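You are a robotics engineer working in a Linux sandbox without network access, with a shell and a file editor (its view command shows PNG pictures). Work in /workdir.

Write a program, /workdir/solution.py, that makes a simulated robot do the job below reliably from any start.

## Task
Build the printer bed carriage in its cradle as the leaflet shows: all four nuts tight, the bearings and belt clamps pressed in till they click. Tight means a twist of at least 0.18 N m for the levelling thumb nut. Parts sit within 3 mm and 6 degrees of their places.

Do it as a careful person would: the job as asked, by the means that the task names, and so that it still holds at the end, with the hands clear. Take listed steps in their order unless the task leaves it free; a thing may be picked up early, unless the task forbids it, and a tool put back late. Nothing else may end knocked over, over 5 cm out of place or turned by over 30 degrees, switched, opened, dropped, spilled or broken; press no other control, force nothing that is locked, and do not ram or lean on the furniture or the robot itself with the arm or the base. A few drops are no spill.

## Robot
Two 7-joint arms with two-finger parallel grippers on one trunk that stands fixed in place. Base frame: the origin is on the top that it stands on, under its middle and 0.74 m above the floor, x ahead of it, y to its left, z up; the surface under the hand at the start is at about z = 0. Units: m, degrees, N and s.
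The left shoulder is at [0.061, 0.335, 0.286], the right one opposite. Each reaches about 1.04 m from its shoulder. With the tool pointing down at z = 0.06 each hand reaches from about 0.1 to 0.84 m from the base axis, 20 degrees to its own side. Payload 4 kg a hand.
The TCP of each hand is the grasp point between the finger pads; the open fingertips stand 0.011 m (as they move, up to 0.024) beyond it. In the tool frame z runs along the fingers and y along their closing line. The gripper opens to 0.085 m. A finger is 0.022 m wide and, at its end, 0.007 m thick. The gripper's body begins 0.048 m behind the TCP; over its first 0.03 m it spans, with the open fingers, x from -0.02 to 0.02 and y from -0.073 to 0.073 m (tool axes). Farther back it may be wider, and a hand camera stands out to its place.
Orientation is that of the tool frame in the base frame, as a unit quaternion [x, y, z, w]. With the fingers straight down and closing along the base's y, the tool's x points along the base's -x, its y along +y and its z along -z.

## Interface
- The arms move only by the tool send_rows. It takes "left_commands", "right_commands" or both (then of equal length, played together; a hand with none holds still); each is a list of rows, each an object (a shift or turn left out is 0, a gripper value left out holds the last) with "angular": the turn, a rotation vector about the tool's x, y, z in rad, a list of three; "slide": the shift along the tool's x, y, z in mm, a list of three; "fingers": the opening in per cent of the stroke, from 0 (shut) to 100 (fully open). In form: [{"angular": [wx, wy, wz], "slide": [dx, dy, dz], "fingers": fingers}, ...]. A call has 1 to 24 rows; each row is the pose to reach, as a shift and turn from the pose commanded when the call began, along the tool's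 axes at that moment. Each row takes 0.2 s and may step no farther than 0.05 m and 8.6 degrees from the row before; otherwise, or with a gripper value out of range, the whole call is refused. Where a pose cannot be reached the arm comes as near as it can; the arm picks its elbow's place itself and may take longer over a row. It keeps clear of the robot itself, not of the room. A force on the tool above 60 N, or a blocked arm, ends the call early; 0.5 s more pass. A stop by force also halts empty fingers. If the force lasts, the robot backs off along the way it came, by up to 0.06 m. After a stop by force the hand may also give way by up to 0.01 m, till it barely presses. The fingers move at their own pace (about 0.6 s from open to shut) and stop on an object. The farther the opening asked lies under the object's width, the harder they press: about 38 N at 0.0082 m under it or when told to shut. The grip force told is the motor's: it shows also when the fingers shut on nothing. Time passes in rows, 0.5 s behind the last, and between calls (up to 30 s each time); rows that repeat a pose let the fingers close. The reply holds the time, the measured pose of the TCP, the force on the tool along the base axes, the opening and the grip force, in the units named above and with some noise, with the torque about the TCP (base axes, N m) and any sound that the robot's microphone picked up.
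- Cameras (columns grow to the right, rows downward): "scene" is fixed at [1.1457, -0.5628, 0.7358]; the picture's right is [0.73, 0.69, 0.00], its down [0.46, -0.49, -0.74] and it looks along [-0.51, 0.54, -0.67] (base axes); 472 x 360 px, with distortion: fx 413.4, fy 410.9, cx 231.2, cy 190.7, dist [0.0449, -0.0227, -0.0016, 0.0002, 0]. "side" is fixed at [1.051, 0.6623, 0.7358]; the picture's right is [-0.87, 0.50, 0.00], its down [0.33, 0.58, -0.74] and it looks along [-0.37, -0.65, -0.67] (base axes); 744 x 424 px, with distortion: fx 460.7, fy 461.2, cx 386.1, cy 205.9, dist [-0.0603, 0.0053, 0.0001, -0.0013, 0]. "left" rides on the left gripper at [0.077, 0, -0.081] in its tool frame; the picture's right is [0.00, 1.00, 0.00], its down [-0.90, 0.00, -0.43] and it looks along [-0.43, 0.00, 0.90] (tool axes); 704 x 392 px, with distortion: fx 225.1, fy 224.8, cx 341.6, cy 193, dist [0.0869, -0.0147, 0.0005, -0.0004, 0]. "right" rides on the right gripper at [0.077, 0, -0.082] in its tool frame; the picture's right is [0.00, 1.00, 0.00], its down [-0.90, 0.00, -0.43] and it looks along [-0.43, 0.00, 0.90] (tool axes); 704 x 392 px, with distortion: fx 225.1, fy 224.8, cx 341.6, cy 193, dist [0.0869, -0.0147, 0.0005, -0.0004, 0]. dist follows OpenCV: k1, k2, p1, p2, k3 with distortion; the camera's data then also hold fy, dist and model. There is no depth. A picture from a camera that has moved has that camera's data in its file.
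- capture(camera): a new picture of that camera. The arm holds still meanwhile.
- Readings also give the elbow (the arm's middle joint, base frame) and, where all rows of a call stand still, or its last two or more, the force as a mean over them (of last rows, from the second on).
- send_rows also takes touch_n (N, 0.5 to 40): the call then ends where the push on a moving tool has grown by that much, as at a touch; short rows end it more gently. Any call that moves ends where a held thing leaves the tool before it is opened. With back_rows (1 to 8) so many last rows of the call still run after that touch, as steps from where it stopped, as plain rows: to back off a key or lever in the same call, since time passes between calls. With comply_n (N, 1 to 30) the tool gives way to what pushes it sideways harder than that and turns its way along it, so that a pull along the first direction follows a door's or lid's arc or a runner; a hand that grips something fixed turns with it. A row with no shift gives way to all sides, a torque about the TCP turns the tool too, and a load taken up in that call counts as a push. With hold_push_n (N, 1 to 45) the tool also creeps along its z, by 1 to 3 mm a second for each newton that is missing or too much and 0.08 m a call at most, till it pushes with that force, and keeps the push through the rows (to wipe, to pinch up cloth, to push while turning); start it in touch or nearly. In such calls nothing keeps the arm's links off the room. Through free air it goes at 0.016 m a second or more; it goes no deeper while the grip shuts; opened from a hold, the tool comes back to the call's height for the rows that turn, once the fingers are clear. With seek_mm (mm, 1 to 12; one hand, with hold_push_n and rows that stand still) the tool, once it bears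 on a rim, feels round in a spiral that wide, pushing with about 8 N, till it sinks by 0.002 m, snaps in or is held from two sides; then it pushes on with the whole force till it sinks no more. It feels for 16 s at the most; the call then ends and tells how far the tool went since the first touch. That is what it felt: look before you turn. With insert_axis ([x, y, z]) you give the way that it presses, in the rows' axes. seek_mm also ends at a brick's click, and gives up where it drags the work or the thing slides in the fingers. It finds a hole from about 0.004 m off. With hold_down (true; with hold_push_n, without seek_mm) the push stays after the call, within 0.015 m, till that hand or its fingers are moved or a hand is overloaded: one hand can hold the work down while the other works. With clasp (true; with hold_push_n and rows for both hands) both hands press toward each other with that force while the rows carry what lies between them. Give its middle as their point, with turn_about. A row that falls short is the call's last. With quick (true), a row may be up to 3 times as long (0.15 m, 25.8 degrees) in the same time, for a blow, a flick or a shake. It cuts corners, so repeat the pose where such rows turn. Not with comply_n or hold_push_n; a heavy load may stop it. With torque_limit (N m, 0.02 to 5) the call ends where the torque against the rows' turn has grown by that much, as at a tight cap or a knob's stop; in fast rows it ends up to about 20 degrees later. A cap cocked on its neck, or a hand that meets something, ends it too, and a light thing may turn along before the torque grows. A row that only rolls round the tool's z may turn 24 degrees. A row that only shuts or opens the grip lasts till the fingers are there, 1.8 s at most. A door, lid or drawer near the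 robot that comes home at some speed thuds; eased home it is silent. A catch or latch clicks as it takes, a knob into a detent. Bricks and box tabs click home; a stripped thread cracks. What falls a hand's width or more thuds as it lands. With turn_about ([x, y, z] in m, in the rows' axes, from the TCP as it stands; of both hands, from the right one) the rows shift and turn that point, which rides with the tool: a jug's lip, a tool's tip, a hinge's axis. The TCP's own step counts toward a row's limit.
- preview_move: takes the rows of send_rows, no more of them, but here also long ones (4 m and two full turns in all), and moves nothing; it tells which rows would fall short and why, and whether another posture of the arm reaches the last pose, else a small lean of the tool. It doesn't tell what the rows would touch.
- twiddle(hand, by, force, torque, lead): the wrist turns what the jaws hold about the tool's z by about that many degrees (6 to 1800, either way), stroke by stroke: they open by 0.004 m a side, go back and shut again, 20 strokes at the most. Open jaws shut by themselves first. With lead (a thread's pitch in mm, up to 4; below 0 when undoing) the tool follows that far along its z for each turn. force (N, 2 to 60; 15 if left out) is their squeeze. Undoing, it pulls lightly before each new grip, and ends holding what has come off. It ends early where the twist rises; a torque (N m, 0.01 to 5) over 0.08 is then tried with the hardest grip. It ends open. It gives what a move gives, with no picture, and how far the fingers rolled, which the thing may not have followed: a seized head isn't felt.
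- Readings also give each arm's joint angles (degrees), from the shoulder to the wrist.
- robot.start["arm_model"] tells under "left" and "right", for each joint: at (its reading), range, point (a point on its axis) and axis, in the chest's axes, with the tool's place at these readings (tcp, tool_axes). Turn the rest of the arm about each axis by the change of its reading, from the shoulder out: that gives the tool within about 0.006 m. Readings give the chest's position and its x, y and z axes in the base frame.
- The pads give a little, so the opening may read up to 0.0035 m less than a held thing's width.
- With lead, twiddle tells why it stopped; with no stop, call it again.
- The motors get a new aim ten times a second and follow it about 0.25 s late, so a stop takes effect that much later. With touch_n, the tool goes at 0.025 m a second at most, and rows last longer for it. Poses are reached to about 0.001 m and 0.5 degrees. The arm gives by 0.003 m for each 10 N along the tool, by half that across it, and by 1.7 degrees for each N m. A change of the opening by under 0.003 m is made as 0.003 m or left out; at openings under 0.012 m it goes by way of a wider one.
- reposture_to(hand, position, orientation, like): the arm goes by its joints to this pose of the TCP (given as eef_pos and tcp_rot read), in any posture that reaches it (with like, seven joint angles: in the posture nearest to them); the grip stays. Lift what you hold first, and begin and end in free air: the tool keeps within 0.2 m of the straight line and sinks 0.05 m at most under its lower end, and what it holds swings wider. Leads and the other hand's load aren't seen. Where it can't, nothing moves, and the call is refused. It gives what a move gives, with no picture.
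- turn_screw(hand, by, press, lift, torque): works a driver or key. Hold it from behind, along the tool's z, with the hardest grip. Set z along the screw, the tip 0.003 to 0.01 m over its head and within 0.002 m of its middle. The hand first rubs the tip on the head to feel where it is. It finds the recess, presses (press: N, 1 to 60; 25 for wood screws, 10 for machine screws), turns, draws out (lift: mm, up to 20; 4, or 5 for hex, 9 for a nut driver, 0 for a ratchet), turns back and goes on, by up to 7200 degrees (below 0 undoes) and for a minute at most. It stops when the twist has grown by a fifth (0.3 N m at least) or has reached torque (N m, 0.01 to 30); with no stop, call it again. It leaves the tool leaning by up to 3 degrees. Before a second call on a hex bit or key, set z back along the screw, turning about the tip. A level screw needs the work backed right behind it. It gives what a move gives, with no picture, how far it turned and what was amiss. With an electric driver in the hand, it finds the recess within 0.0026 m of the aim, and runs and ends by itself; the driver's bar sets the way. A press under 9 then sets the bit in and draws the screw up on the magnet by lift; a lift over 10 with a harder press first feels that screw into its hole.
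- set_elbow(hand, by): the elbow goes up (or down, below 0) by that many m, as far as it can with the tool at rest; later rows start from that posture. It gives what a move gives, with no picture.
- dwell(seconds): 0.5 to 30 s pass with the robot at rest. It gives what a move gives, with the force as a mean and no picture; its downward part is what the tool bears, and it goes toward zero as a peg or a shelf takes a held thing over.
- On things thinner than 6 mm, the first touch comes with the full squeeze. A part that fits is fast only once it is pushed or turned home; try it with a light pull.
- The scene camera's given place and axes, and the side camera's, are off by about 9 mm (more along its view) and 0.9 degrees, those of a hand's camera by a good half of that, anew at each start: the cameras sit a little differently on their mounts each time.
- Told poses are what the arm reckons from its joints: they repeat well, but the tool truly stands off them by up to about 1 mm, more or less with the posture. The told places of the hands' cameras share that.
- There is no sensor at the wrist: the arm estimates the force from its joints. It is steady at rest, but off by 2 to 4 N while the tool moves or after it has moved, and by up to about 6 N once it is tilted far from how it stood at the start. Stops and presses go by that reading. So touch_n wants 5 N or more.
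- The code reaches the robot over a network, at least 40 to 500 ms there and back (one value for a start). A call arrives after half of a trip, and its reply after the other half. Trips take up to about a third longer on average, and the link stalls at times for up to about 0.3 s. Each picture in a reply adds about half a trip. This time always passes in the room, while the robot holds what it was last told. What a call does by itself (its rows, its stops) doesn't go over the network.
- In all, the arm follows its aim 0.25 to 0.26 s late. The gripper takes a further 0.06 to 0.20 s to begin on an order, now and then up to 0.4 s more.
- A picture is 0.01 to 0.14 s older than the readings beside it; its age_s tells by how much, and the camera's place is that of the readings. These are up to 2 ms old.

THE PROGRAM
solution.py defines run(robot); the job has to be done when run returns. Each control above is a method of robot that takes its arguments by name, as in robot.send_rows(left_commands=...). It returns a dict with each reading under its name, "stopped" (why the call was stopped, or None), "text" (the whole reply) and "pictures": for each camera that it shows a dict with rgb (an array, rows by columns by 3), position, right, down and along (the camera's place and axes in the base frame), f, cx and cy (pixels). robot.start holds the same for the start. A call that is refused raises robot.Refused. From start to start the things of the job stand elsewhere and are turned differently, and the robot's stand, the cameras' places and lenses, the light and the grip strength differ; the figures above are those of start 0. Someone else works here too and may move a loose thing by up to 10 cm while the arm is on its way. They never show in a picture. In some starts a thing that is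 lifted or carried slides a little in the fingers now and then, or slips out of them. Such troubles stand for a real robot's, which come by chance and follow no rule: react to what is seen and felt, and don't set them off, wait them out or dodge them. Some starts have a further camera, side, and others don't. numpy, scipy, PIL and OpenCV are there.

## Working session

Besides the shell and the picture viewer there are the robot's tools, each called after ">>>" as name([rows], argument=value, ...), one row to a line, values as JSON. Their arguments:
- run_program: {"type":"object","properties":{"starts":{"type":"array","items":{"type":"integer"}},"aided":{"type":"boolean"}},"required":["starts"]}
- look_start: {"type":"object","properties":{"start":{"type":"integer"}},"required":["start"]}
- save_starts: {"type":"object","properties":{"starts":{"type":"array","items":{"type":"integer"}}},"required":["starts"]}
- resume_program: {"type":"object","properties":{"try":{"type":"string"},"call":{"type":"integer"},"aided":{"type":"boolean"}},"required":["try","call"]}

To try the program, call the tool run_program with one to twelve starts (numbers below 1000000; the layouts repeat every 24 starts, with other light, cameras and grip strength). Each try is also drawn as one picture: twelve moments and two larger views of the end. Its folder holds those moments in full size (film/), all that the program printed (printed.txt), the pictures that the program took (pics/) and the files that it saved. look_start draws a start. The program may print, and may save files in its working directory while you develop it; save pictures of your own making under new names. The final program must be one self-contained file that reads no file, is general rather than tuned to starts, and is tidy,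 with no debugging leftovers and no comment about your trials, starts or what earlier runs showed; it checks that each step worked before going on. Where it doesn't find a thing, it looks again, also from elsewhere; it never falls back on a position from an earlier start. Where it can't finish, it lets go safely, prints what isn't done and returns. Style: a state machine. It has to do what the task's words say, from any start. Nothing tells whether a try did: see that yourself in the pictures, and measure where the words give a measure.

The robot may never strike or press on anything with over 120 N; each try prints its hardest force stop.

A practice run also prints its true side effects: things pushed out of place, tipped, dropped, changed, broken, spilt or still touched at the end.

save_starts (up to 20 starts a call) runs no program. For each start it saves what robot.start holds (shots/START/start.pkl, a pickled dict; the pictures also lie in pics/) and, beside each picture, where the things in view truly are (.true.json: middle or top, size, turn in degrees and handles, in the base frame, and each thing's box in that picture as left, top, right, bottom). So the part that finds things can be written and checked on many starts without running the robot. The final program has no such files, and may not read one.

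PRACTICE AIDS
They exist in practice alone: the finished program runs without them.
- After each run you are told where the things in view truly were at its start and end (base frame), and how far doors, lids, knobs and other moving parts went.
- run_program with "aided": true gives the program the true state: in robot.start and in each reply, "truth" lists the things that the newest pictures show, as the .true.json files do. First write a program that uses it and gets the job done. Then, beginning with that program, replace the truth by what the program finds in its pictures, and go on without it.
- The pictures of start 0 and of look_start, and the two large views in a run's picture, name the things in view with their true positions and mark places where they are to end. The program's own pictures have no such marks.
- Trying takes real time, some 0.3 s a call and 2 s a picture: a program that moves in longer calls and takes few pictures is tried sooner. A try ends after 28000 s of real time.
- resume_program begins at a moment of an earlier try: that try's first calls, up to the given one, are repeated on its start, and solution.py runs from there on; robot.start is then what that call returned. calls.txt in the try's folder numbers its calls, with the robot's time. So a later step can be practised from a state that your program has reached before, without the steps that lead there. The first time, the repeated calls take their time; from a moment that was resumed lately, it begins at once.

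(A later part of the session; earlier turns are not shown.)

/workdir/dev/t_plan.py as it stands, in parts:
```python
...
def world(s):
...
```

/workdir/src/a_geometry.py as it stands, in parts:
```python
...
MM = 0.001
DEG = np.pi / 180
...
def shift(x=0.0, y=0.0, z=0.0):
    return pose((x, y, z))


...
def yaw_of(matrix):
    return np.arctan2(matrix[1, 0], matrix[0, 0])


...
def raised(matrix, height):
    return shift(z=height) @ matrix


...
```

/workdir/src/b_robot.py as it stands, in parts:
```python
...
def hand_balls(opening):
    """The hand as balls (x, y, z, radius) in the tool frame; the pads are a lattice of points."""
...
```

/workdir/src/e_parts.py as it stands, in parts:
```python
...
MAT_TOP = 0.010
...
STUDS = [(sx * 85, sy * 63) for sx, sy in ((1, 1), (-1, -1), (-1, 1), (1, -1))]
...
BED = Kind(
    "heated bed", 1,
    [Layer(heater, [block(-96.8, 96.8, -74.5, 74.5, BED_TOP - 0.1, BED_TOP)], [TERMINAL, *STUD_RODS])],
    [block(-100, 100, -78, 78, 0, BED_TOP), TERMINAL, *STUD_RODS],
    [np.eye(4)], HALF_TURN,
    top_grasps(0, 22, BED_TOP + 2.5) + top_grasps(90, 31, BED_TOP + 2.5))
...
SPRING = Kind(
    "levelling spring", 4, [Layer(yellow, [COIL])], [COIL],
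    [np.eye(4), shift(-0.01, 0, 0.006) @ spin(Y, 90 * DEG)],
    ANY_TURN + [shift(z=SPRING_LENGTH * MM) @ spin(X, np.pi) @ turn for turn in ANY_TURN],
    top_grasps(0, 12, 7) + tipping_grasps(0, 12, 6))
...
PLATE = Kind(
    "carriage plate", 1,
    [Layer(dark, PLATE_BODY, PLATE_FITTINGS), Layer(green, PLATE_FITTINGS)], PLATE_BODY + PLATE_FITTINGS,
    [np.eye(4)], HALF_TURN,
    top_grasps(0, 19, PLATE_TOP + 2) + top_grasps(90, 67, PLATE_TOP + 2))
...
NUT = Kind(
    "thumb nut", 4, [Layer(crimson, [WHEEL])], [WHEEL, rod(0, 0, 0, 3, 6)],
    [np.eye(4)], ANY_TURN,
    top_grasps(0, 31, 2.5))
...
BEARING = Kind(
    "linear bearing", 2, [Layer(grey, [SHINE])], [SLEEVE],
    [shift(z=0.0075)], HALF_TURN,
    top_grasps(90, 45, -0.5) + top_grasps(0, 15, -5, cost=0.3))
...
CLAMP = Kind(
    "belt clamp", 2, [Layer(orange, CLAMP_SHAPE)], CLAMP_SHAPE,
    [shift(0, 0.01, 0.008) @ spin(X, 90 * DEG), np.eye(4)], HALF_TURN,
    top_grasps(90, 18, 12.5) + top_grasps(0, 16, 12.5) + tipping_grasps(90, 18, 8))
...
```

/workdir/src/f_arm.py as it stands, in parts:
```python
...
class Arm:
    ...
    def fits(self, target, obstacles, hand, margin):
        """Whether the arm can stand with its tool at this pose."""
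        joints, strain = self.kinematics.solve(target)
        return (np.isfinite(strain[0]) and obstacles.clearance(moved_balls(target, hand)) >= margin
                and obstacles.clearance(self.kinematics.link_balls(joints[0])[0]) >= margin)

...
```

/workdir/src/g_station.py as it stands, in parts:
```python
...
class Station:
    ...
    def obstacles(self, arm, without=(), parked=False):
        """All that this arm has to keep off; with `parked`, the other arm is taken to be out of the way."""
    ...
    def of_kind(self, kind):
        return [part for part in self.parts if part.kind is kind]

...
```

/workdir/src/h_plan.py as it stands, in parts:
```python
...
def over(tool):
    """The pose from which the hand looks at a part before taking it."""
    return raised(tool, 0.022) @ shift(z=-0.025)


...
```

```bash
cd /workdir && cat src/ee_find.py src/f_arm.py src/g_station.py
```

```text
# ---------------------------------------------------------------- finding things

# How far a pose may be off, in millimetres and degrees along and about level axes.
ON_THE_BENCH = np.array([4, 4, 0.01, 0.01, 0.01, 8])
PERCHED = np.array([4, 4, 4, 8, 8, 8])


class Part:
    def __init__(self, kind, place):
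        self.kind, self.pose = kind, place
        self.perched = False
        self.fitted = False

    @property
    def middle(self):
        return carry(self.pose, middle_of(self.kind.bulk))

    @property
    def solids(self):
        return placed(self.pose, self.kind.bulk)


def middle_of(solids):
    corners = np.vstack(solids)
    return (corners.min(0) + corners.max(0)) / 2


def colour_gains(views, cradle):
    """The gains that take a camera's colour cast out of its pictures."""
    casts = []
    for solids, neutral in SWATCHES:
        seen = np.median(np.vstack([view.rgb[view.paint(placed(cradle, solids)) & view.clear()] for view in views]), 0)
        casts.append(np.log(seen / seen[1] / neutral))
    return np.exp(-np.mean(casts, 0))


def find_cradle(views, near=None):
    if near is None:
        chart, yaws = Chart((0.3, 0.0), np.array([0.8, 1.2]), 0.005, MAT_TOP), np.arange(0, 180, 6) * DEG
    else:
        chart, yaws = Chart(near[:2, 3], 0.2, 0.002, MAT_TOP), yaw_of(near) + np.arange(-12, 13) * DEG
    place, score = match(chart, chart.overlay(views, green), MAT[0].solids, [BOARD], yaws)
    if score < 0.45:
        raise Trouble("the cradle is not in sight")
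    return place


def find_leaflet(views, bench):
    chart = Chart(carry(bench, (-0.3, 0, 0)), np.array([0.16, 0.6]), 0.002, 0.0)
    place, score = match(chart, chart.overlay(views, pale), [block(-14, 0, -210, 210, 0, 0)],
                         [block(0, 14, -210, 210, 0, 0), block(-14, 14, -300, 300, 0, 0)],
                         yaw_of(bench) + np.arange(-20, 21) * DEG)
    return place if score > 0.5 else None


def work_chart(bench):
    return Chart(carry(bench, middle_of([WORKPLACE])), np.ptp(WORKPLACE, axis=0)[:2] / 2 + 0.04, 0.003, 0.004)


def best_views(views, point, count):
    """The nearest views that have a point well inside the picture."""
    showing = [view for view in views if view.inside(view.project(point), 12)]
    return sorted(showing, key=lambda view: norm(view.eye - point))[:count]


def find_flat(kind, views, chart, screens):
    """The pose of a large flat part, or None."""
    layer = kind.layers[0]
    reach = np.abs(np.vstack(layer.solids)).max(0) / MM + 12
    guess, score = match(chart, chart.overlay(views, layer.colour, screens), layer.solids,
                         [block(-reach[0], reach[0], -reach[1], reach[1], 0, 0)], np.arange(0, 180, 3) * DEG)
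    if score < 0.35:
        return None
    found = fit(best_views(views, guess[:3, 3], 3), kind.layers, guess, guess, ON_THE_BENCH, screens=screens)
    return found.pose if found.support > 0.4 else None


def spots(kind, view, clear, floor):
    """The pixels in the middle of the spots that have the colour and the size of a small part."""
    layer = kind.layers[0]
    _, _, stats, pixels = cv2.connectedComponentsWithStats(((view.map(layer.colour) > 0.5) & clear).astype(np.uint8))
    for area, pixel in zip(stats[1:, cv2.CC_STAT_AREA], pixels[1:]):
        point = view.meet(pixel, 0.01)
        if area > 20 and floor(point) is not None:
            if 0.35 < area / max(view.paint(placed(shift(*point[:2]) @ kind.rests[0], layer.solids)).sum(), 1) < 2.8:
                yield point, pixel


def find_small(kind, views, screens, floor):
    """The poses of the small parts of a kind with their scores, the likeliest first.

    `floor` tells the height of what lies at a point, or None where no part is looked for.
    """
    layer, middle = kind.layers[0], np.vstack(kind.layers[0].solids).mean(0)
    clear = {view: view.clear(screens) for view in views}

    def likeness(place, near):
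        scores = [resemblance(view, layer, place, clear[view]) for view in near]
        return np.mean([score for score in scores if score is not None] or [0.0])

    sightings = [(view, point, pixel) for view in views for point, pixel in spots(kind, view, clear[view], floor)]
    found = []
    for view, point, pixel in sorted(sightings, key=lambda sighting: norm(sighting[0].eye - sighting[1])):
        if any(score > 0.75 and norm((carry(place, middle) - point)[:2]) < 0.016 for score, place in found):
            continue
        near = [view, *best_views([other for other in views if other is not view and other.shows(point, clear[other])],
                                  point, 2)]
        guesses = []
        for rest, yaw in product(kind.rests, np.arange(0, 360, 15) * DEG):
            turned = shift(z=floor(point)) @ spin(Z, yaw) @ rest
            centre = carry(turned, middle)
            guesses.append(pose(view.meet(pixel, centre[2]) - centre) @ turned)
        guesses.sort(key=lambda guess: -likeness(guess, near[:2]))
        if likeness(guesses[0], near[:2]) > 0.3:
            fits = [fit(near, kind.layers, guess, pose(carry(guess, middle)), ON_THE_BENCH, (4, 3, 2), screens).pose
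                    for guess in guesses[:6]]
            found.append(max(((likeness(place, near), place) for place in fits), key=lambda pair: pair[0]))
    distinct = []
    for score, place in sorted(found, key=lambda pair: -pair[0]):
        if score > 0.45 and all(norm(carry(place, middle) - carry(other, middle)) > 0.014 for _, other in distinct):
            distinct.append((score, place))
    return distinct
# ---------------------------------------------------------------- moving an arm

class Arm:
    """Commands and readings of one arm."""

    def __init__(self, station, hand):
        self.station, self.hand = station, hand
        start = station.robot.start
        self.kinematics = Kinematics(start["arm_model"][hand], start)
        self.mount = inverse(self.tool) @ View(start["pictures"][hand]).told
        self.correction = np.eye(4)
        self.gains = np.ones(3)
        self.cradle = None
        self.load = np.zeros((0, 4))
        outward = np.sign(self.kinematics.shoulder[1]) * 35 * DEG
        self.parking = shift(*self.kinematics.shoulder[:2]) @ spin(Z, outward) @ shift(0.4, 0, 0.33) @ pointing(0, 0)

    def reading(self, name):
        return np.array(self.station.readings[f"{self.hand}_{name}"], float)

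    @property
    def tool(self):
        return pose(self.reading("eef_pos"), Rotation.from_quat(self.reading("tcp_rot")).as_rotvec())

    @property
    def joints(self):
        return np.radians(self.reading("joint angles"))

    @property
    def opening(self):
        return float(np.clip(self.reading("width"), 0, STROKE))

    def balls(self, joints, hand):
        links, tool = self.kinematics.link_balls(joints)
        return np.vstack([links, moved_balls(tool, hand)])

    def hand_and_load(self):
        return np.vstack([hand_balls(self.opening), self.load])

    def capture(self):
        view = View(self.station.robot.capture(camera=self.hand)["pictures"][self.hand], self.correction, self.gains)
        return self.attach(view)

    def attach(self, view):
        view.tool = view.told @ inverse(self.mount)
        view.screens = placed(view.tool, finger_solids(self.opening))
        return view

    def send(self, poses, fingers=None, **options):
        """One call through these poses; gives the reason for a stop, if any."""
        rows = []
        back = inverse(self.tool)
        for target in poses:
            step = back @ target
            rows.append({"slide": (step[:3, 3] / MM).tolist(), "angular": turn_of(step).tolist()})
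            if fingers is not None:
                rows[-1]["fingers"] = float(np.clip(100 * fingers / STROKE, 0, 100))
        return self.station.call("send_rows", **{f"{self.hand}_commands": rows}, **options)["stopped"]

    def follow(self, path, stride=0.035, **options):
        """Goes through the poses of a path, in rows that are short enough; gives the reason for a stop."""
        rows = [self.tool]
        for target in path:
            first, step = rows[-1], inverse(rows[-1]) @ target
            count = int(max(norm(step[:3, 3]) / stride, norm(turn_of(step)) / (7.5 * DEG))) + 1
            rows += [between(first, target, (k + 1) / count) for k in range(count)]
        rows = rows[1:]
        while rows:
            stopped = self.send(rows[:22], **options)
            rows = rows[22:]
            if stopped:
                return stopped
            if rows:
                return self.follow(rows, stride, **options) if self.near(rows[0], 0.06) else "fell short"
        return None

    def near(self, target, distance, angle=np.pi):
        step = inverse(self.tool) @ target
        return norm(step[:3, 3]) <= distance and norm(turn_of(step)) <= angle

    def go(self, *path, stride=0.035):
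        """Follows a path through free air."""
        stopped = self.follow(path, stride)
        if stopped or not self.near(path[-1], 0.006, 3 * DEG):
            raise Trouble(f"the {self.hand} arm did not arrive: {stopped or 'it fell short'}")

    def settle(self, target):
        """Takes the tool the last bit of the way to a pose."""
        self.go(target, stride=0.01)
        for _ in range(3):
            if self.near(target, 0.2 * MM, 0.15 * DEG):
                break
            self.go(target)

    def set_fingers(self, opening):
        self.send([self.tool], fingers=opening)

    def rest(self, seconds=0.5):
        self.station.call("dwell", seconds=seconds)

    def fits(self, target, obstacles, hand, margin):
        """Whether the arm can stand with its tool at this pose."""
        joints, strain = self.kinematics.solve(target)
        return (np.isfinite(strain[0]) and obstacles.clearance(moved_balls(target, hand)) >= margin
                and obstacles.clearance(self.kinematics.link_balls(joints[0])[0]) >= margin)

    def lifted(self, tool, hand, height):
        """A pose over this one with all of the hand above a height, drawn in or out where reach asks for it."""
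        rise = max(height - (carry(tool, hand[:, :3])[:, 2] - hand[:, 3]).min(), 0.0)
        inward = np.append(self.kinematics.shoulder[:2] - tool[:2, 3], 0)
        for pull in sorted(np.arange(-0.1, 0.21, 0.01), key=abs):
            target = pose(rise * Z + pull * inward / norm(inward)) @ tool
            if np.isfinite(self.kinematics.solve(target)[1][0]):
                return target
        return None

    def route(self, target, obstacles):
        """A clear path to a pose: up, over by way of the joints, and down."""
        hand, here = self.hand_and_load(), self.tool
        least = min(obstacles.clearance(moved_balls(end, hand)) for end in (here, target))
        for height, bow in product((0.0, 0.07, 0.1, 0.14, 0.2, 0.3), (0.0, 0.12)):
            ends = [self.lifted(end, hand, height) for end in (here, target)]
            if any(end is None for end in ends):
                continue
            first, last = self.kinematics.solve(ends)[0]
            count = int(max(np.abs(last - first).max() / (5 * DEG), norm(ends[1][:3, 3] - ends[0][:3, 3]) / 0.02)) + 1
            over = [self.kinematics.forward(first + share * (last - first))[2] for share in np.arange(1, count) / count]
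            over = [raised(step, bow * np.sin(np.pi * (k + 1) / count)) for k, step in enumerate(over)]
            ramps = [between(low, high, share) for low, high in zip((here, target), ends) for share in (0.3, 0.6, 1)]
            margin = 0.012 if height else min(0.012, least - MM)
            if (all(self.fits(step, obstacles, hand, max(margin, 0.004)) for step in over)
                    and all(self.fits(step, obstacles, hand, min(0.004, least - MM)) for step in ramps)):
                return [ends[0], *over, ends[1], target]
        raise Trouble(f"the {self.hand} arm has no clear way")

    def travel(self, target, obstacles):
        self.go(*self.route(target, obstacles))
        if abs(self.joints[2]) > 12 * DEG and obstacles.clearance(moved_balls(target, self.hand_and_load())) > 0.012:
            self.take_posture(target)

    def take_posture(self, target):
        """Goes by the joints to the posture with the elbow up."""
        reply = self.station.call("reposture_to", hand=self.hand, position=target[:3, 3].tolist(),
                                  orientation=Rotation.from_matrix(target[:3, :3]).as_quat().tolist(),
                                  like=np.degrees(self.kinematics.solve(target)[0][0]).tolist())
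        if reply["stopped"]:
            raise Trouble(f"the {self.hand} arm did not arrive: {reply['stopped']}")

    def sweep_clearance(self, target, obstacles):
        """The least gap on the way that take_posture would go."""
        first, last = self.joints, self.kinematics.solve(target)[0][0]
        hand = self.hand_and_load()
        return min(obstacles.clearance(self.balls(first + share * (last - first), hand))
                   for share in np.linspace(0.05, 1, 20))


# ---------------------------------------------------------------- the workplace

class Station:
    """The robot at its bench, and what is known of the things on the bench."""

    def __init__(self, robot):
        self.robot = robot
        self.readings = dict(robot.start)
        self.arms = [Arm(self, hand) for hand in ("left", "right")]
        self.working = []
        self.cradle = self.bench = self.leaflet = None
        self.parts = []

    def call(self, name, **arguments):
        try:
            reply = getattr(self.robot, name)(**arguments)
        except self.robot.Refused as refusal:
            raise Trouble(f"{name} was refused: {refusal}") from refusal
        self.readings.update(reply)
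        return reply

    def obstacles(self, arm, without=(), parked=False):
        """All that this arm has to keep off; with `parked`, the other arm is taken to be out of the way."""
        room = Obstacles()
        room.add(np.eye(4), TRUNK)
        if self.cradle is not None:
            room.add(self.cradle, [BOARD, *STOPS])
            room.add(self.bench, SURROUNDINGS)
            room.add(*((self.bench, LEAFLET_ANYWHERE) if self.leaflet is None else (self.leaflet, LEAFLET)))
        for other in self.arms:
            room.add_balls(np.array([(*other.kinematics.shoulder[:2], z, 0.05) for z in np.arange(0, 0.21, 0.04)]))
            if other is not arm and not (parked and other in self.working):
                balls = other.balls(other.joints, other.hand_and_load())
                room.add_balls(balls[balls[:, 3] > 0] + (0, 0, 0, 0.02))
        for part in self.parts:
            if part not in without:
                room.add(part.pose, part.kind.bulk)
        return room

    def park(self, arm):
        if not arm.near(arm.parking, 0.02):
            arm.travel(arm.parking, self.obstacles(arm))

    def make_way(self, arm):
        for other in self.working:
            if other is not arm:
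                self.park(other)

    def unfold(self, arm):
        """Takes an arm from whatever posture it is in to its parking place, with the elbow up."""
        if arm.tool[2, 3] < arm.parking[2, 3]:
            arm.follow([raised(arm.tool, arm.parking[2, 3] - arm.tool[2, 3])])
        if arm.sweep_clearance(arm.parking, self.obstacles(arm)) < 0.005:
            raise Trouble(f"the {arm.hand} arm has no room to unfold")
        arm.take_posture(arm.parking)

    def look(self, arm, choices):
        """A picture from the best of some tool poses, given with their costs; None if the arm can reach none."""
        self.make_way(arm)
        room, hand = self.obstacles(arm), arm.hand_and_load()
        poses, costs = zip(*choices)
        costs = costs + arm.kinematics.solve(poses)[1]
        for index in np.argsort(costs)[:min(60, np.isfinite(costs).sum())]:
            if arm.fits(poses[index], room, hand, 0.02):
                arm.travel(poses[index], room)
                return arm.capture()
        return None

    def nearest_arm(self, point):
        return min(self.working, key=lambda arm: norm(arm.kinematics.shoulder[:2] - point[:2]))

    def look_down(self, point, distance, arm=None, heading=None):
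        """A picture of a point from as nearly straight above as the arm can manage."""
        sight = CAMERA_LOOKS - 0.1 * CAMERA_DOWN
        choices = [(pose(point) @ pointing(turn, lean) @ pose(-distance * sight - CAMERA_AT),
                    3 * (lean - 22 * DEG) ** 2 + (0 if heading is None else 1 - np.cos(turn - heading)))
                   for turn in np.arange(0, 360, 15) * DEG for lean in np.arange(-30, 61, 7.5) * DEG]
        return self.look(arm or self.nearest_arm(point), choices)

    def view_cradle(self, arm):
        """Pictures of the cradle with the hand rolled to several sides."""
        centre = self.cradle[:3, 3] + MAT_TOP * Z
        outward = centre[:2] - arm.kinematics.shoulder[:2]
        views = []
        for swing, roll, distance in ((0, -100, 0.11), (30, -30, 0.15), (0, 0, 0.08), (-30, 30, 0.15), (0, 100, 0.11)):
            heading = np.arctan2(outward[1], outward[0]) + swing * DEG
            views.append(self.look(arm, [
                (pose(centre) @ pointing(heading, lean) @ spin(Z, roll * DEG) @ shift(z=-distance), 2 * lean ** 2)
                for lean in np.arange(-40, 61, 5) * DEG]))
        return [view for view in views if view is not None]

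    def view_bench(self, arm, points, distance):
        """Pictures of those points of the bench that lie on this arm's side."""
        points = [point for point in carry(self.bench, points) if self.nearest_arm(point) is arm]
        views = [self.look_down(point, distance, arm, yaw_of(self.bench)) for point in points]
        return [view for view in views if view is not None]

    def calibrate(self, arm):
        """Finds how an arm's camera sits and tints; gives the pictures that this took."""
        near = self.view_cradle(arm)
        far = self.view_bench(arm, OVERVIEW, 0.33)
        if len(near) < 3:
            raise Trouble(f"the {arm.hand} arm cannot view the cradle")
        arm.correction, arm.cradle = calibrate(near + far, find_cradle(near, self.cradle))
        arm.gains = colour_gains(near, arm.cradle)
        for view in near + far:
            view.correct(arm.correction)
            view.balance(arm.gains)
        self.set_cradle(arm.cradle)
        return far + near[1::2]

    def set_cradle(self, cradle):
        self.cradle = cradle
        self.bench = max((cradle @ spin(Z, side * 90 * DEG) for side in (1, -1)), key=lambda frame: frame[0, 0])

    # ------------------------------------------------------------ keeping track of the parts

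    def of_kind(self, kind):
        return [part for part in self.parts if part.kind is kind]

    def floor(self, point):
        """The height of what a loose part would lie on at a point; None outside the workplace."""
        if not covers(self.bench, [WORKPLACE], point):
            return None
        beds = [bed.pose[2, 3] + BED_TOP * MM for bed in self.of_kind(BED) if covers(bed.pose, BED.bulk, point)]
        return max([MAT_TOP if covers(self.cradle, [BOARD], point) else 0.0, *beds])

    def screens(self, kind):
        """What may hide a part of this kind in a picture, or look like it."""
        solids = [*TRUNK, *(rod(*arm.kinematics.shoulder[:2] / MM, 0, 340, 50, 12) for arm in self.arms)]
        if self.leaflet is not None:
            solids += placed(self.leaflet, LEAFLET)
        if kind in (BEARING, REST):
            solids += placed(self.cradle, STOPS)
            solids += [solid for part in self.parts if part.kind in FLAT and part.kind is not kind
                       for solid in part.solids]
        return solids + [solid for part in self.of_kind(kind) if part.fitted for solid in part.solids]

    def search(self, kind, views):
        """The loose parts of a kind that these pictures show, the likeliest first."""
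        if kind in FLAT:
            places = [find_flat(kind, views, work_chart(self.bench), self.screens(kind))]
        else:
            places = [place for _, place in find_small(kind, views, self.screens(kind), self.floor)]
        return [Part(kind, place) for place in places if place is not None]

    def take_stock(self, views, kinds):
        """Lists the loose parts of these kinds anew."""
        for kind in kinds:
            fitted = [part for part in self.of_kind(kind) if part.fitted]
            found = self.search(kind, views)[:kind.count - len(fitted)] if len(fitted) < kind.count else []
            self.parts = [part for part in self.parts if part.kind is not kind] + fitted + found
```

```bash
cd /workdir && cat src/h_plan.py dev/t_plan.py dev/load.py dev/hooks.py dev/x_survey.py dev/build.py dev/mont.py dev/truth.py dev/t_find.py
```

```text
# ---------------------------------------------------------------- planning how a part gets to its place

JAW_GAP = 0.004
Move = namedtuple("Move", "arm grasp start end goal cost")


def over(tool):
    """The pose from which the hand looks at a part before taking it."""
    return raised(tool, 0.022) @ shift(z=-0.025)


def free_spots(station, part):
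    """Some well spread places on the bare bench where a part can be set down and taken anew."""
    grid = carry(station.bench, [(x, y, 0.01) for x in np.arange(-0.28, 0.11, 0.02)
                                 for y in np.arange(-0.42, 0.43, 0.02)])
    radius = norm(np.vstack(part.kind.bulk) - middle_of(part.kind.bulk)).max()
    room = station.obstacles(None, [part], parked=True)
    gaps = room.gaps(np.column_stack([grid, np.full(len(grid), radius)]))
    stretch = sum(np.abs(norm(grid[:, :2] - arm.kinematics.shoulder[:2]) - 0.48) for arm in station.working)
    spots = []
    for index in np.argsort(0.1 * stretch - np.minimum(gaps, 0.08)):
        if gaps[index] > 0.022 and all(norm(grid[index] - spot) > 0.11 for spot in spots):
            spots.append(grid[index])
    return [shift(*spot[:2]) for spot in spots[:6]]


def plan_move(station, part, goals, final_arms):
    """The first move of the cheapest chain of moves that takes a part to one of the goals.

    Between moves the part is set down on a free spot, in any way that it can lie. In the graph of the search,
    each place of the part is joined to each hold (an arm and a grasp) that works there.
    """
    kind = part.kind
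    stages = [spot @ spin(Z, yaw) @ rest for spot in free_spots(station, part) for rest in kind.rests
              for yaw in np.arange(0, 360, 20 if len(kind.symmetries) < 4 or tilt_of(rest) > 0.1 else 360) * DEG]
    places = np.array([part.pose, *goals, *stages])
    holds = list(product(station.working, kind.grasps))
    rooms = {arm: station.obstacles(arm, [part], parked=True) for arm in station.working}
    hands = [hand_balls(grasp.width + 2 * JAW_GAP) for _, grasp in holds]

    tools = places[:, None, None] @ np.array(kind.symmetries) @ np.array([grasp.tool for _, grasp in holds])[:, None]
    costs = np.full(tools.shape[:3], np.inf)
    for index, (arm, grasp) in enumerate(holds):
        heights = tools[:, index, :, 2] @ np.column_stack([hands[index][:, :3], np.ones(len(hands[index]))]).T
        above = (heights - hands[index][:, 3]).min(-1) > 0.5 * MM
        if arm not in final_arms:
            above[1:1 + len(goals)] = False
        if above.any():
            strains = [arm.kinematics.solve(raised(tools[:, index][above], lift))[1] for lift in (0.0, 0.04)]
            costs[:, index][above] = 0.7 + grasp.cost + np.maximum(*strains)

    def works(place, hold, turn):
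        arm, tool = holds[hold][0], tools[place, hold, turn]
        return all(arm.fits(step, rooms[arm], hands[hold], 0.5 * MM) for step in (tool, raised(tool, 0.012), over(tool)))

    checked = set()
    for _ in range(600):
        graph = np.zeros((len(places) + len(holds),) * 2)
        graph[:len(places), len(places):] = np.nan_to_num(costs.min(2), posinf=0)
        totals, before = dijkstra(graph, directed=False, indices=0, return_predecessors=True)
        goal = int(np.argmin(totals[1:1 + len(goals)]))
        if np.isinf(totals[1 + goal]):
            break
        chain = [1 + goal]
        while chain[0] != 0:
            chain.insert(0, before[chain[0]])
        links = [(min(pair), max(pair) - len(places)) for pair in zip(chain, chain[1:])]
        links = [(*link, int(costs[link].argmin())) for link in links]
        for link in set(links) - checked:
            while np.isfinite(costs[link]) and not works(*link):
                costs[link] = np.inf
                link = (*link[:2], int(costs[link[:2]].argmin()))
            checked.add(link)
        if all(np.isfinite(costs[link]) for link in links):
            arm, grasp = holds[links[0][1]]
            return Move(arm, grasp, tools[links[0]], tools[links[1]], goal if len(links) == 2 else None,
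                        totals[1 + goal])
    raise Trouble(f"no hand can take the {kind.name} to its place")
from load import *
NAME={'heated bed':BED,'levelling spring':SPRING,'levelling thumb nut':NUT,'belt clamp':CLAMP,'carriage plate':PLATE,'bearing rest':REST,'linear bearing':BEARING}
cr=pickle.load(open('cradles.pkl','rb'))
def world(s):
    d=pickle.load(open(f'/workdir/shots/{s}/start.pkl','rb'))
    class R: start=d
    st=Station(R); st.set_cradle(shift(*cr[s][:2])@spin(Z,90*DEG))
    st.working=[a for a in st.arms if norm(a.kinematics.shoulder[:2]-st.cradle[:2,3])<0.88]
    for t in truth(s):
        if t['name']=='leaflet':
            a=np.radians(t['yaw']-90); st.leaflet=shift(*t['centre'][:2])@spin(Z,a)@shift(0.0965-0.005)
        elif t['name'] in NAME:
            k=NAME[t['name']]; P=spin(Z,t['yaw']*DEG)@k.rests[0]; c=carry(P,middle_of(k.bulk))
            st.parts.append(Part(k,shift(*(t['centre'][:2]-c[:2]),t['foot_top_z'][0] if k is BEARING else 0)@P))
    return st
def describe(m):
    a=m.arm; f=lambda T:'%d'%round(np.degrees(np.arctan2(T[2,0],-T[2,2])))
    return '%s%s w%d %s>%s %.1f'%(a.hand[0],'*' if m.goal is None else '',m.grasp.width*1e3,f(m.start),f(m.end),m.cost)
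def do(st,part,goals,arms,o):
    for _ in range(4):
        try: m=plan_move(st,part,goals,arms)
        except Trouble as e: o.append('FAIL'); part.pose=goals[0]; return 0
        o.append(describe(m)); part.pose=m.end@inverse(m.start)@part.pose
        if m.goal is not None: part.fitted=True; return m.goal
    o.append('LOOP'); return 0
if __name__=='__main__':
  for k in (BED,PLATE):
    room=Obstacles(); room.add(np.eye(4),k.bulk); room.add_balls(np.array([[9,9,9,0.]]))
    print(k.name,[round(room.clearance(moved_balls(g.tool,hand_balls(g.width+2*JAW_GAP)))*1e3,1) for g in k.grasps])
  for s in (map(int,sys.argv[1:]) if sys.argv[1:] else range(24)):
    st=world(s); o=[]; t0=time.time()
    for b in st.of_kind(BEARING):
        if covers(st.cradle,[BOARD],b.middle,0.02):
            o.append('OUT'); do(st,b,[sp@spin(Z,y)@BEARING.rests[0] for sp in free_spots(st,b) for y in (0,1.57)],st.working,o)
    B=raised(st.cradle,MAT_TOP); o.append('BED'); do(st,st.of_kind(BED)[0],[B],st.working,o)
    o.append('SPR'); goals=[B@shift(x*MM,y*MM,BED_TOP*MM) for x,y in STUDS]
    for p in st.of_kind(SPRING): goals.pop(do(st,p,goals,st.working,o))
    P=raised(B,0.024); o.append('PLA'); do(st,st.of_kind(PLATE)[0],[P],st.working,o)
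    o.append('NUT'); goals=[B@shift(x*MM,y*MM,STUD_TOP*MM) for x,y in STUDS]
    for g in sorted(goals,key=lambda g:g[1,3]):
        arm=st.nearest_arm(g[:3,3]); p=min([p for p in st.of_kind(NUT) if not p.fitted],key=lambda p:norm(p.middle-arm.kinematics.shoulder))
        do(st,p,[g],[arm],o); p.pose=raised(g,-0.006); p.fitted=True
    o.append('BEA'); goals=[P@shift(0,y*MM,14.5*MM) for y in(44,-44)]
    for p in st.of_kind(BEARING): goals.pop(do(st,p,goals,st.working,o))
    o.append('CLA'); goals=[P@shift(x*MM,0,4*MM) for x in(23,-23)]
    for p in st.of_kind(CLAMP): goals.pop(do(st,p,goals,st.working,o))
    print(s,' | '.join(o),'%.0fs'%(time.time()-t0),flush=True)
import glob,pickle,sys,time
exec(''.join(open(f).read()+'\n' for f in sorted(glob.glob('/workdir/src/*.py'))))
from truth import truth
np.set_printoptions(precision=3,suppress=True,linewidth=200)
def loadview(run,n):
    v=View.__new__(View); v.__dict__.update(pickle.load(open(f'/workdir/runs/{run}/view{n:03d}.pkl','rb')))
    if 'raw' not in v.__dict__: v.raw=v.rgb
    v.rgb=v.raw.astype(np.float32); v.maps={}; return v
def show(ims,cols=2,scale=1,out='/workdir/v/a.png'):
    ims=[np.asarray(i) for i in ims]
    ims=[(np.clip(i,0,1)*255).astype(np.uint8) if i.dtype!=np.uint8 else i for i in ims]
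    ims=[np.dstack([i]*3) if i.ndim==2 else i for i in ims]
    ims=[cv2.resize(i,None,fx=scale,fy=scale,interpolation=cv2.INTER_AREA if scale<1 else cv2.INTER_CUBIC) for i in ims]
    H=max(i.shape[0] for i in ims);W=max(i.shape[1] for i in ims)
    im=np.zeros((H*((len(ims)+cols-1)//cols),W*cols,3),np.uint8)
    for k,i in enumerate(ims): im[k//cols*H:k//cols*H+i.shape[0],k%cols*W:k%cols*W+i.shape[1]]=i
    cv2.imwrite(out,im[:,:,::-1])
SURVEYS={int(r.split('start')[1]):r.split('/')[-1] for r in sorted(glob.glob('/workdir/runs/00[78]_*'))}
def survey(s):
    info=pickle.load(open(f'/workdir/runs/{SURVEYS[s]}/info.pkl','rb'))
    for h,i in info.items():
        for k in('calib','survey'):
            i[k]=[loadview(SURVEYS[s],n) for n in i[k]]
            for v in i[k]: v.correct(i['correction'])
    return info

def oldview(run,name,hand):
    d=pickle.load(open(f'/workdir/runs/{run}/{name}.pkl','rb'))
    info=pickle.load(open('/workdir/runs/007_start0/info2.pkl','rb'))
    v=View(d['pic'],info[hand][0],np.array([1.08,1,.94])); v.raw=d['pic']['rgb']
    v.tool=pose(d['pos'],Rotation.from_matrix(d['rot']).as_rotvec()); v.screens=placed(v.tool,finger_solids(0.085)); return v
def draw(v,layers,place,screens=(),zoom=3,half=None,at=None):
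    im=cv2.resize(v.raw,None,fx=zoom,fy=zoom,interpolation=cv2.INTER_CUBIC); allp=[]
    for L,c in zip(layers,[(0,255,255),(255,0,255),(255,255,0)]):
        pts,_=outline(v,placed(place,L.solids),[*placed(place,L.screens),*v.screens,*screens])
        if not len(pts): continue
        px=v.project(pts); allp.append(px)
        for p in (px+0.5)*zoom-0.5: cv2.circle(im,(int(round(p[0]*16)),int(round(p[1]*16))),12,c,-1,cv2.LINE_AA,4)
    if half:
        c=v.project(place[:3,3]) if at is None else at
        if allp and at is None: a=np.vstack(allp); c=(a.min(0)+a.max(0))/2
        h=np.broadcast_to(half,2)
        x,y=np.clip(c,h,v.size-h).astype(int); im=im[(y-h[1])*zoom:(y+h[1])*zoom,(x-h[0])*zoom:(x+h[0])*zoom]
    return im
def survey2(s):
    """survey views with the joint calibration and colour gains"""
    import os
    info=survey(s); f=f'/workdir/runs/{SURVEYS[s]}/info2.pkl'
    if not os.path.exists(f): pickle.dump({h:calibrate(i['calib']+i['survey'],i['cradle']) for h,i in info.items()},open(f,'wb'))
    for h,(c,C) in pickle.load(open(f,'rb')).items():
        i=info[h]; i['correction'],i['cradle']=c,C
        for v in i['calib']+i['survey']: v.correct(c)
        i['gains']=colour_gains(i['calib'],C)
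        for v in i['calib']+i['survey']: v.balance(i['gains'])
    return info
# ---- development hooks
import pickle, time, traceback
np.set_printoptions(precision=3, suppress=True, linewidth=200)
DEV = {'calls': 0, 'views': 0}
_capture = Arm.capture
def _dev_capture(self):
    view = _capture(self)
    DEV['views'] += 1
    view.number = DEV['views']
    pickle.dump({**view.__dict__, 'rgb': view.rgb.astype(np.uint8), 'maps': {}, 'hand': self.hand, 'opening': self.opening, 'joints': self.joints}, open(f'view{view.number:03d}.pkl', 'wb'))
    return view
Arm.capture = _dev_capture
def run(robot):
    st = Station(robot)
    try:
        views = [View(p) for n, p in robot.start['pictures'].items() if n not in ('left', 'right')]
        views += [a.attach(View(robot.start['pictures'][a.hand])) for a in st.arms]
        st.cradle = find_cradle(views)
        st.bench = st.cradle @ spin(Z, -90 * DEG)
        st.working = [a for a in st.arms if norm(a.kinematics.shoulder[:2] - st.cradle[:2, 3]) < 0.88]
        for a in st.working: st.unfold(a)
        info = {}
        for a in st.working:
            vs = st.calibrate(a)
            st.cradle = a.cradle; st.bench = st.cradle @ spin(Z, -90 * DEG)
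            info[a.hand] = dict(correction=a.correction, cradle=a.cradle, calib=[v.number for v in vs], survey=[])
            for x, y in ((0.03, 0.3), (-0.18, 0.3), (0.03, -0.3), (-0.18, -0.3)):
                p = carry(st.bench, (x, y, 0))
                if st.nearest_arm(p) is a:
                    v = st.look_down(p, 0.33, a, 0.0)
                    if v is not None: info[a.hand]['survey'].append(v.number)
                    print(a.hand, np.round(np.degrees(a.joints)), st.readings['clock'], v is not None)
        pickle.dump(info, open('info.pkl', 'wb'))
    except Exception:
        traceback.print_exc(); print(traceback.format_exc()[-600:])
import sys,glob
parts=[open(f).read().rstrip('\n')+'\n' for f in sorted(glob.glob('/workdir/src/*.py'))]+[open('/workdir/dev/'+f).read() for f in sys.argv[1:]]
src='\n\n'.join(parts)
compile(src,'solution.py','exec')
open('/workdir/solution.py','w').write(src); print(len(src.splitlines()),'lines')
import sys
from PIL import Image
def mont(files,out,cols=2,scale=1.0,crop=None):
    ims=[Image.open(f).convert('RGB') for f in files]
    if crop: ims=[i.crop(crop) for i in ims]
    ims=[i.resize((int(i.width*scale),int(i.height*scale)),Image.LANCZOS) for i in ims]
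    W=max(i.width for i in ims);H=max(i.height for i in ims)
    im=Image.new('RGB',(W*cols,H*((len(ims)+cols-1)//cols)))
    for k,i in enumerate(ims): im.paste(i,((k%cols)*W,(k//cols)*H))
    im.save(out)
if __name__=='__main__':
    crop=None if sys.argv[3]=='-' else tuple(map(int,sys.argv[3].split(',')))
    mont(sys.argv[4:],'/workdir/v/a.png',int(sys.argv[1]),float(sys.argv[2]),crop)
import json,glob
def truth(s):
    T={}
    for f in glob.glob(f'/workdir/shots/{s}/pics/*.true.json'):
        for t in json.load(open(f))['things']:
            T[(t['name'],tuple(t['centre']))]=t
    return [T[k] for k in sorted(T)]
if __name__=='__main__':
    import pickle
    for s in range(24):
        d=pickle.load(open(f'/workdir/shots/{s}/start.pkl','rb'))
        print('==',s,{c:(p['rgb'].shape[:2],p['f']) for c,p in d['pictures'].items()},d['left_eef_pos'],d['right_eef_pos'],d['chest position'])
        if s<5:
          for t in truth(s): print('  ',t['name'],t['centre'],t['size'],t['yaw'],t['tilt'],t['foot_top_z'],{k:v for k,v in t.items() if k not in('name','centre','size','yaw','tilt','foot_top_z','box')})
from load import *
NAME={'heated bed':BED,'levelling spring':SPRING,'levelling thumb nut':NUT,'belt clamp':CLAMP,'carriage plate':PLATE,'bearing rest':REST,'linear bearing':BEARING}
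for s in (map(int,sys.argv[1:]) if sys.argv[1:] else SURVEYS):
    info=survey2(s); views=[]; t0=time.time()
    for h,i in info.items():
        views+=i['survey']+i['calib'][1:4:2]
    C=i['cradle']; bench=C@spin(Z,-90*DEG); T=truth(s)
    l=find_leaflet(views,bench)
    lt=[t for t in T if t['name']=='leaflet'][0]; a=np.radians(lt['yaw']-90); f=np.array(lt['centre'][:2])+0.0965*np.array([np.cos(a),np.sin(a)])
    o=['leaf',None if l is None else (*np.round((l[:2,3]-f)*1e3).astype(int).tolist(),round((yaw_of(l)-a)/DEG))]
    screens=placed(l,LEAFLET)+[rod(60,y,0,300,48) for y in(330,-330)]+TRUNK
    def err(kind,P):
        c=carry(P,middle_of(kind.bulk)); ts=[t for t in T if NAME.get(t['name']) is kind]
        if not ts: return '?'
        t=min(ts,key=lambda t:norm(c[:2]-t['centre'][:2])); per=360 if kind is CLAMP else 180
        return '%.0f'%(norm(c[:2]-t['centre'][:2])*1e3)+('/%d°'%round((yaw_of(P)/DEG-t['yaw']+per/2)%per-per/2) if kind not in(NUT,SPRING) else '')+('T' if abs(tilt_of(P)-(np.pi/2 if kind is CLAMP else 0))>.5 else '')
    flats=[]
    for kind in(BED,PLATE,REST):
        P=find_flat(kind,views,work_chart(bench,0.003,0.004),screens+(flats if kind is REST else []))
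        o+=[kind.name[-5:],None if P is None else err(kind,P)]
        if kind is REST and P is not None: o.append('z%.1f'%(1e3*fit(best_views(views,P[:3,3],3),kind.layers,P,P,np.array([4,4,4,.01,.01,4])).pose[2,3]))
        if P is not None: flats+=placed(P,kind.bulk)
    floor=lambda p: MAT_TOP*(np.abs(carry(inverse(C),p))[:2]<(0.122,0.1)).all() if (np.abs(carry(inverse(bench),p)[:2]-(-.08,0))<(.29,.62)).all() else None
    for kind in(SPRING,NUT,BEARING,CLAMP):
        F=find_small(kind,views,screens+(flats+placed(C,STOPS) if kind is BEARING else []),floor)
        o+=['|',kind.name[-6:]]+['%s(%.2f)'%(err(kind,P),sc) for sc,P in F]
    print(s,*o,'%.0fs'%(time.time()-t0),flush=True)
```

View /workdir/start0/pics/000_side.png

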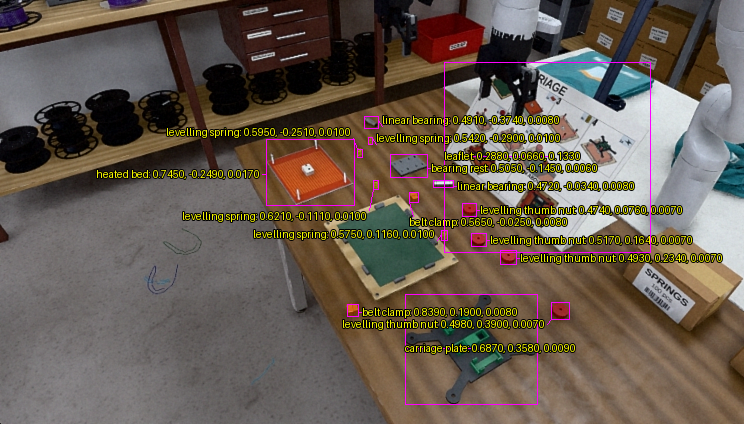

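```bash
cd /workdir/dev && cat > t_clamp.py <<'EOF'
from t_plan import *
for s in map(int,sys.argv[1:]):
    st=world(s)
    B=raised(st.cradle,MAT_TOP); P=raised(B,0.024)
    for k,g in ((BED,[B]),(PLATE,[P]),(SPRING,[B@shift(x*MM,y*MM,4*MM) for x,y in STUDS]),(NUT,[B@shift(x*MM,y*MM,25*MM) for x,y in STUDS]),(BEARING,[P@shift(0,y*MM,14.5*MM) for y in(44,-44)])):
        for p,q in zip(st.of_kind(k),g): p.pose=q; p.fitted=True
    goals=[P@shift(x*MM,0,4*MM) for x in(23,-23)]
    for p in st.of_kind(CLAMP):
        print(s,'clamp at',p.middle,'yaw',round(yaw_of(p.pose)/DEG))
        for name,pl in (('start',p.pose),('g0',goals[0]),('g1',goals[1])):
            ok=[]
            for a in st.working:
                room=st.obstacles(a,[p],parked=True)
                for gi,g in enumerate(CLAMP.grasps):
                    for t,sy in enumerate(CLAMP.symmetries):
                        tool=pl@sy@g.tool; h=hand_balls(g.width+2*JAW_GAP)
                        if all(a.fits(q,room,h,.5*MM) for q in(tool,raised(tool,.012),over(tool))): ok.append('%s%d.%d'%(a.hand[0],gi,t))
            print('  ',name,' '.join(ok))
EOF
python3 t_clamp.py 0 7
```

```text
0 clamp at [ 0.565 -0.025  0.008] yaw -10
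   start l38.1 l39.0 r25.0 r27.0 r29.0 r31.0 r32.1 r33.0 r34.1 r35.0 r36.1 r37.0 r38.1 r39.0
   g0 l0.0 l1.0 l2.0 l3.0 l4.0 l5.0 l5.1 l6.1 l7.1 l8.1 l9.1 l10.1 l11.1 l12.0 l13.0 l14.0 l15.0 l16.0 l16.1 l17.0 l17.1 l18.0 l18.1 l19.1 l20.1 l21.1 l22.1 l23.1 r0.0 r1.0 r2.0 r3.0 r7.1 r8.1 r9.1 r10.1 r11.1 r12.1 r13.1 r14.1 r15.1 r19.0 r20.0 r21.0 r22.0 r23.0
   g1 l0.0 l1.0 l2.0 l3.0 l4.0 l5.0 l5.1 l6.1 l7.1 l8.1 l9.1 l10.1 l11.1 l12.0 l13.0 l14.0 l15.0 l16.0 l17.0 l17.1 l18.1 l19.1 l20.1 l21.1 l22.1 l23.1 r0.0 r1.0 r2.0 r3.0 r4.0 r6.1 r7.1 r8.1 r9.1 r10.1 r11.1 r12.1 r13.1 r14.1 r15.1 r16.1 r18.0 r19.0 r20.0 r21.0 r22.0 r23.0
0 clamp at [0.839 0.19  0.008] yaw 72
   start 
   g0 l0.0 l1.0 l2.0 l3.0 l4.0 l5.0 l5.1 l6.1 l7.1 l8.1 l9.1 l10.1 l11.1 l12.0 l13.0 l14.0 l15.0 l16.0 l16.1 l17.0 l17.1 l18.0 l18.1 l19.1 l20.1 l21.1 l22.1 l23.1 r0.0 r1.0 r2.0 r3.0 r7.1 r8.1 r9.1 r10.1 r11.1 r12.1 r13.1 r14.1 r15.1 r19.0 r20.0 r21.0 r22.0 r23.0
   g1 l0.0 l1.0 l2.0 l3.0 l4.0 l5.0 l5.1 l6.1 l7.1 l8.1 l9.1 l10.1 l11.1 l12.0 l13.0 l14.0 l15.0 l16.0 l17.0 l17.1 l18.1 l19.1 l20.1 l21.1 l22.1 l23.1 r0.0 r1.0 r2.0 r3.0 r4.0 r6.1 r7.1 r8.1 r9.1 r10.1 r11.1 r12.1 r13.1 r14.1 r15.1 r16.1 r18.0 r19.0 r20.0 r21.0 r22.0 r23.0
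7 clamp at [ 0.11  -0.47   0.008] yaw -84
   start 
   g0 r0.1 r1.1 r2.1 r3.0 r3.1 r4.0 r4.1 r5.0 r5.1 r6.0 r6.1 r7.0 r7.1 r8.0 r9.0 r12.1 r13.1 r14.0 r14.1 r15.0 r15.1 r16.0 r16.1 r17.0 r17.1 r18.0 r18.1 r19.0 r19.1 r20.0 r20.1 r21.0 r22.0
   g1 r0.0 r0.1 r1.0 r1.1 r2.0 r2.1 r3.0 r3.1 r4.0 r4.1 r5.0 r5.1 r6.0 r6.1 r7.0 r7.1 r8.0 r8.1 r9.0 r9.1 r10.0 r11.0 r12.1 r13.0 r13.1 r14.0 r14.1 r15.0 r15.1 r16.0 r16.1 r17.0 r17.1 r18.0 r18.1 r19.0 r19.1 r20.0 r20.1 r21.0 r21.1 r22.0 r23.0
7 clamp at [ 0.411 -0.572  0.008] yaw 1
   start 
   g0 r0.1 r1.1 r2.1 r3.0 r3.1 r4.0 r4.1 r5.0 r5.1 r6.0 r6.1 r7.0 r7.1 r8.0 r9.0 r12.1 r13.1 r14.0 r14.1 r15.0 r15.1 r16.0 r16.1 r17.0 r17.1 r18.0 r18.1 r19.0 r19.1 r20.0 r20.1 r21.0 r22.0
   g1 r0.0 r0.1 r1.0 r1.1 r2.0 r2.1 r3.0 r3.1 r4.0 r4.1 r5.0 r5.1 r6.0 r6.1 r7.0 r7.1 r8.0 r8.1 r9.0 r9.1 r10.0 r11.0 r12.1 r13.0 r13.1 r14.0 r14.1 r15.0 r15.1 r16.0 r16.1 r17.0 r17.1 r18.0 r18.1 r19.0 r19.1 r20.0 r20.1 r21.0 r21.1 r22.0 r23.0
```

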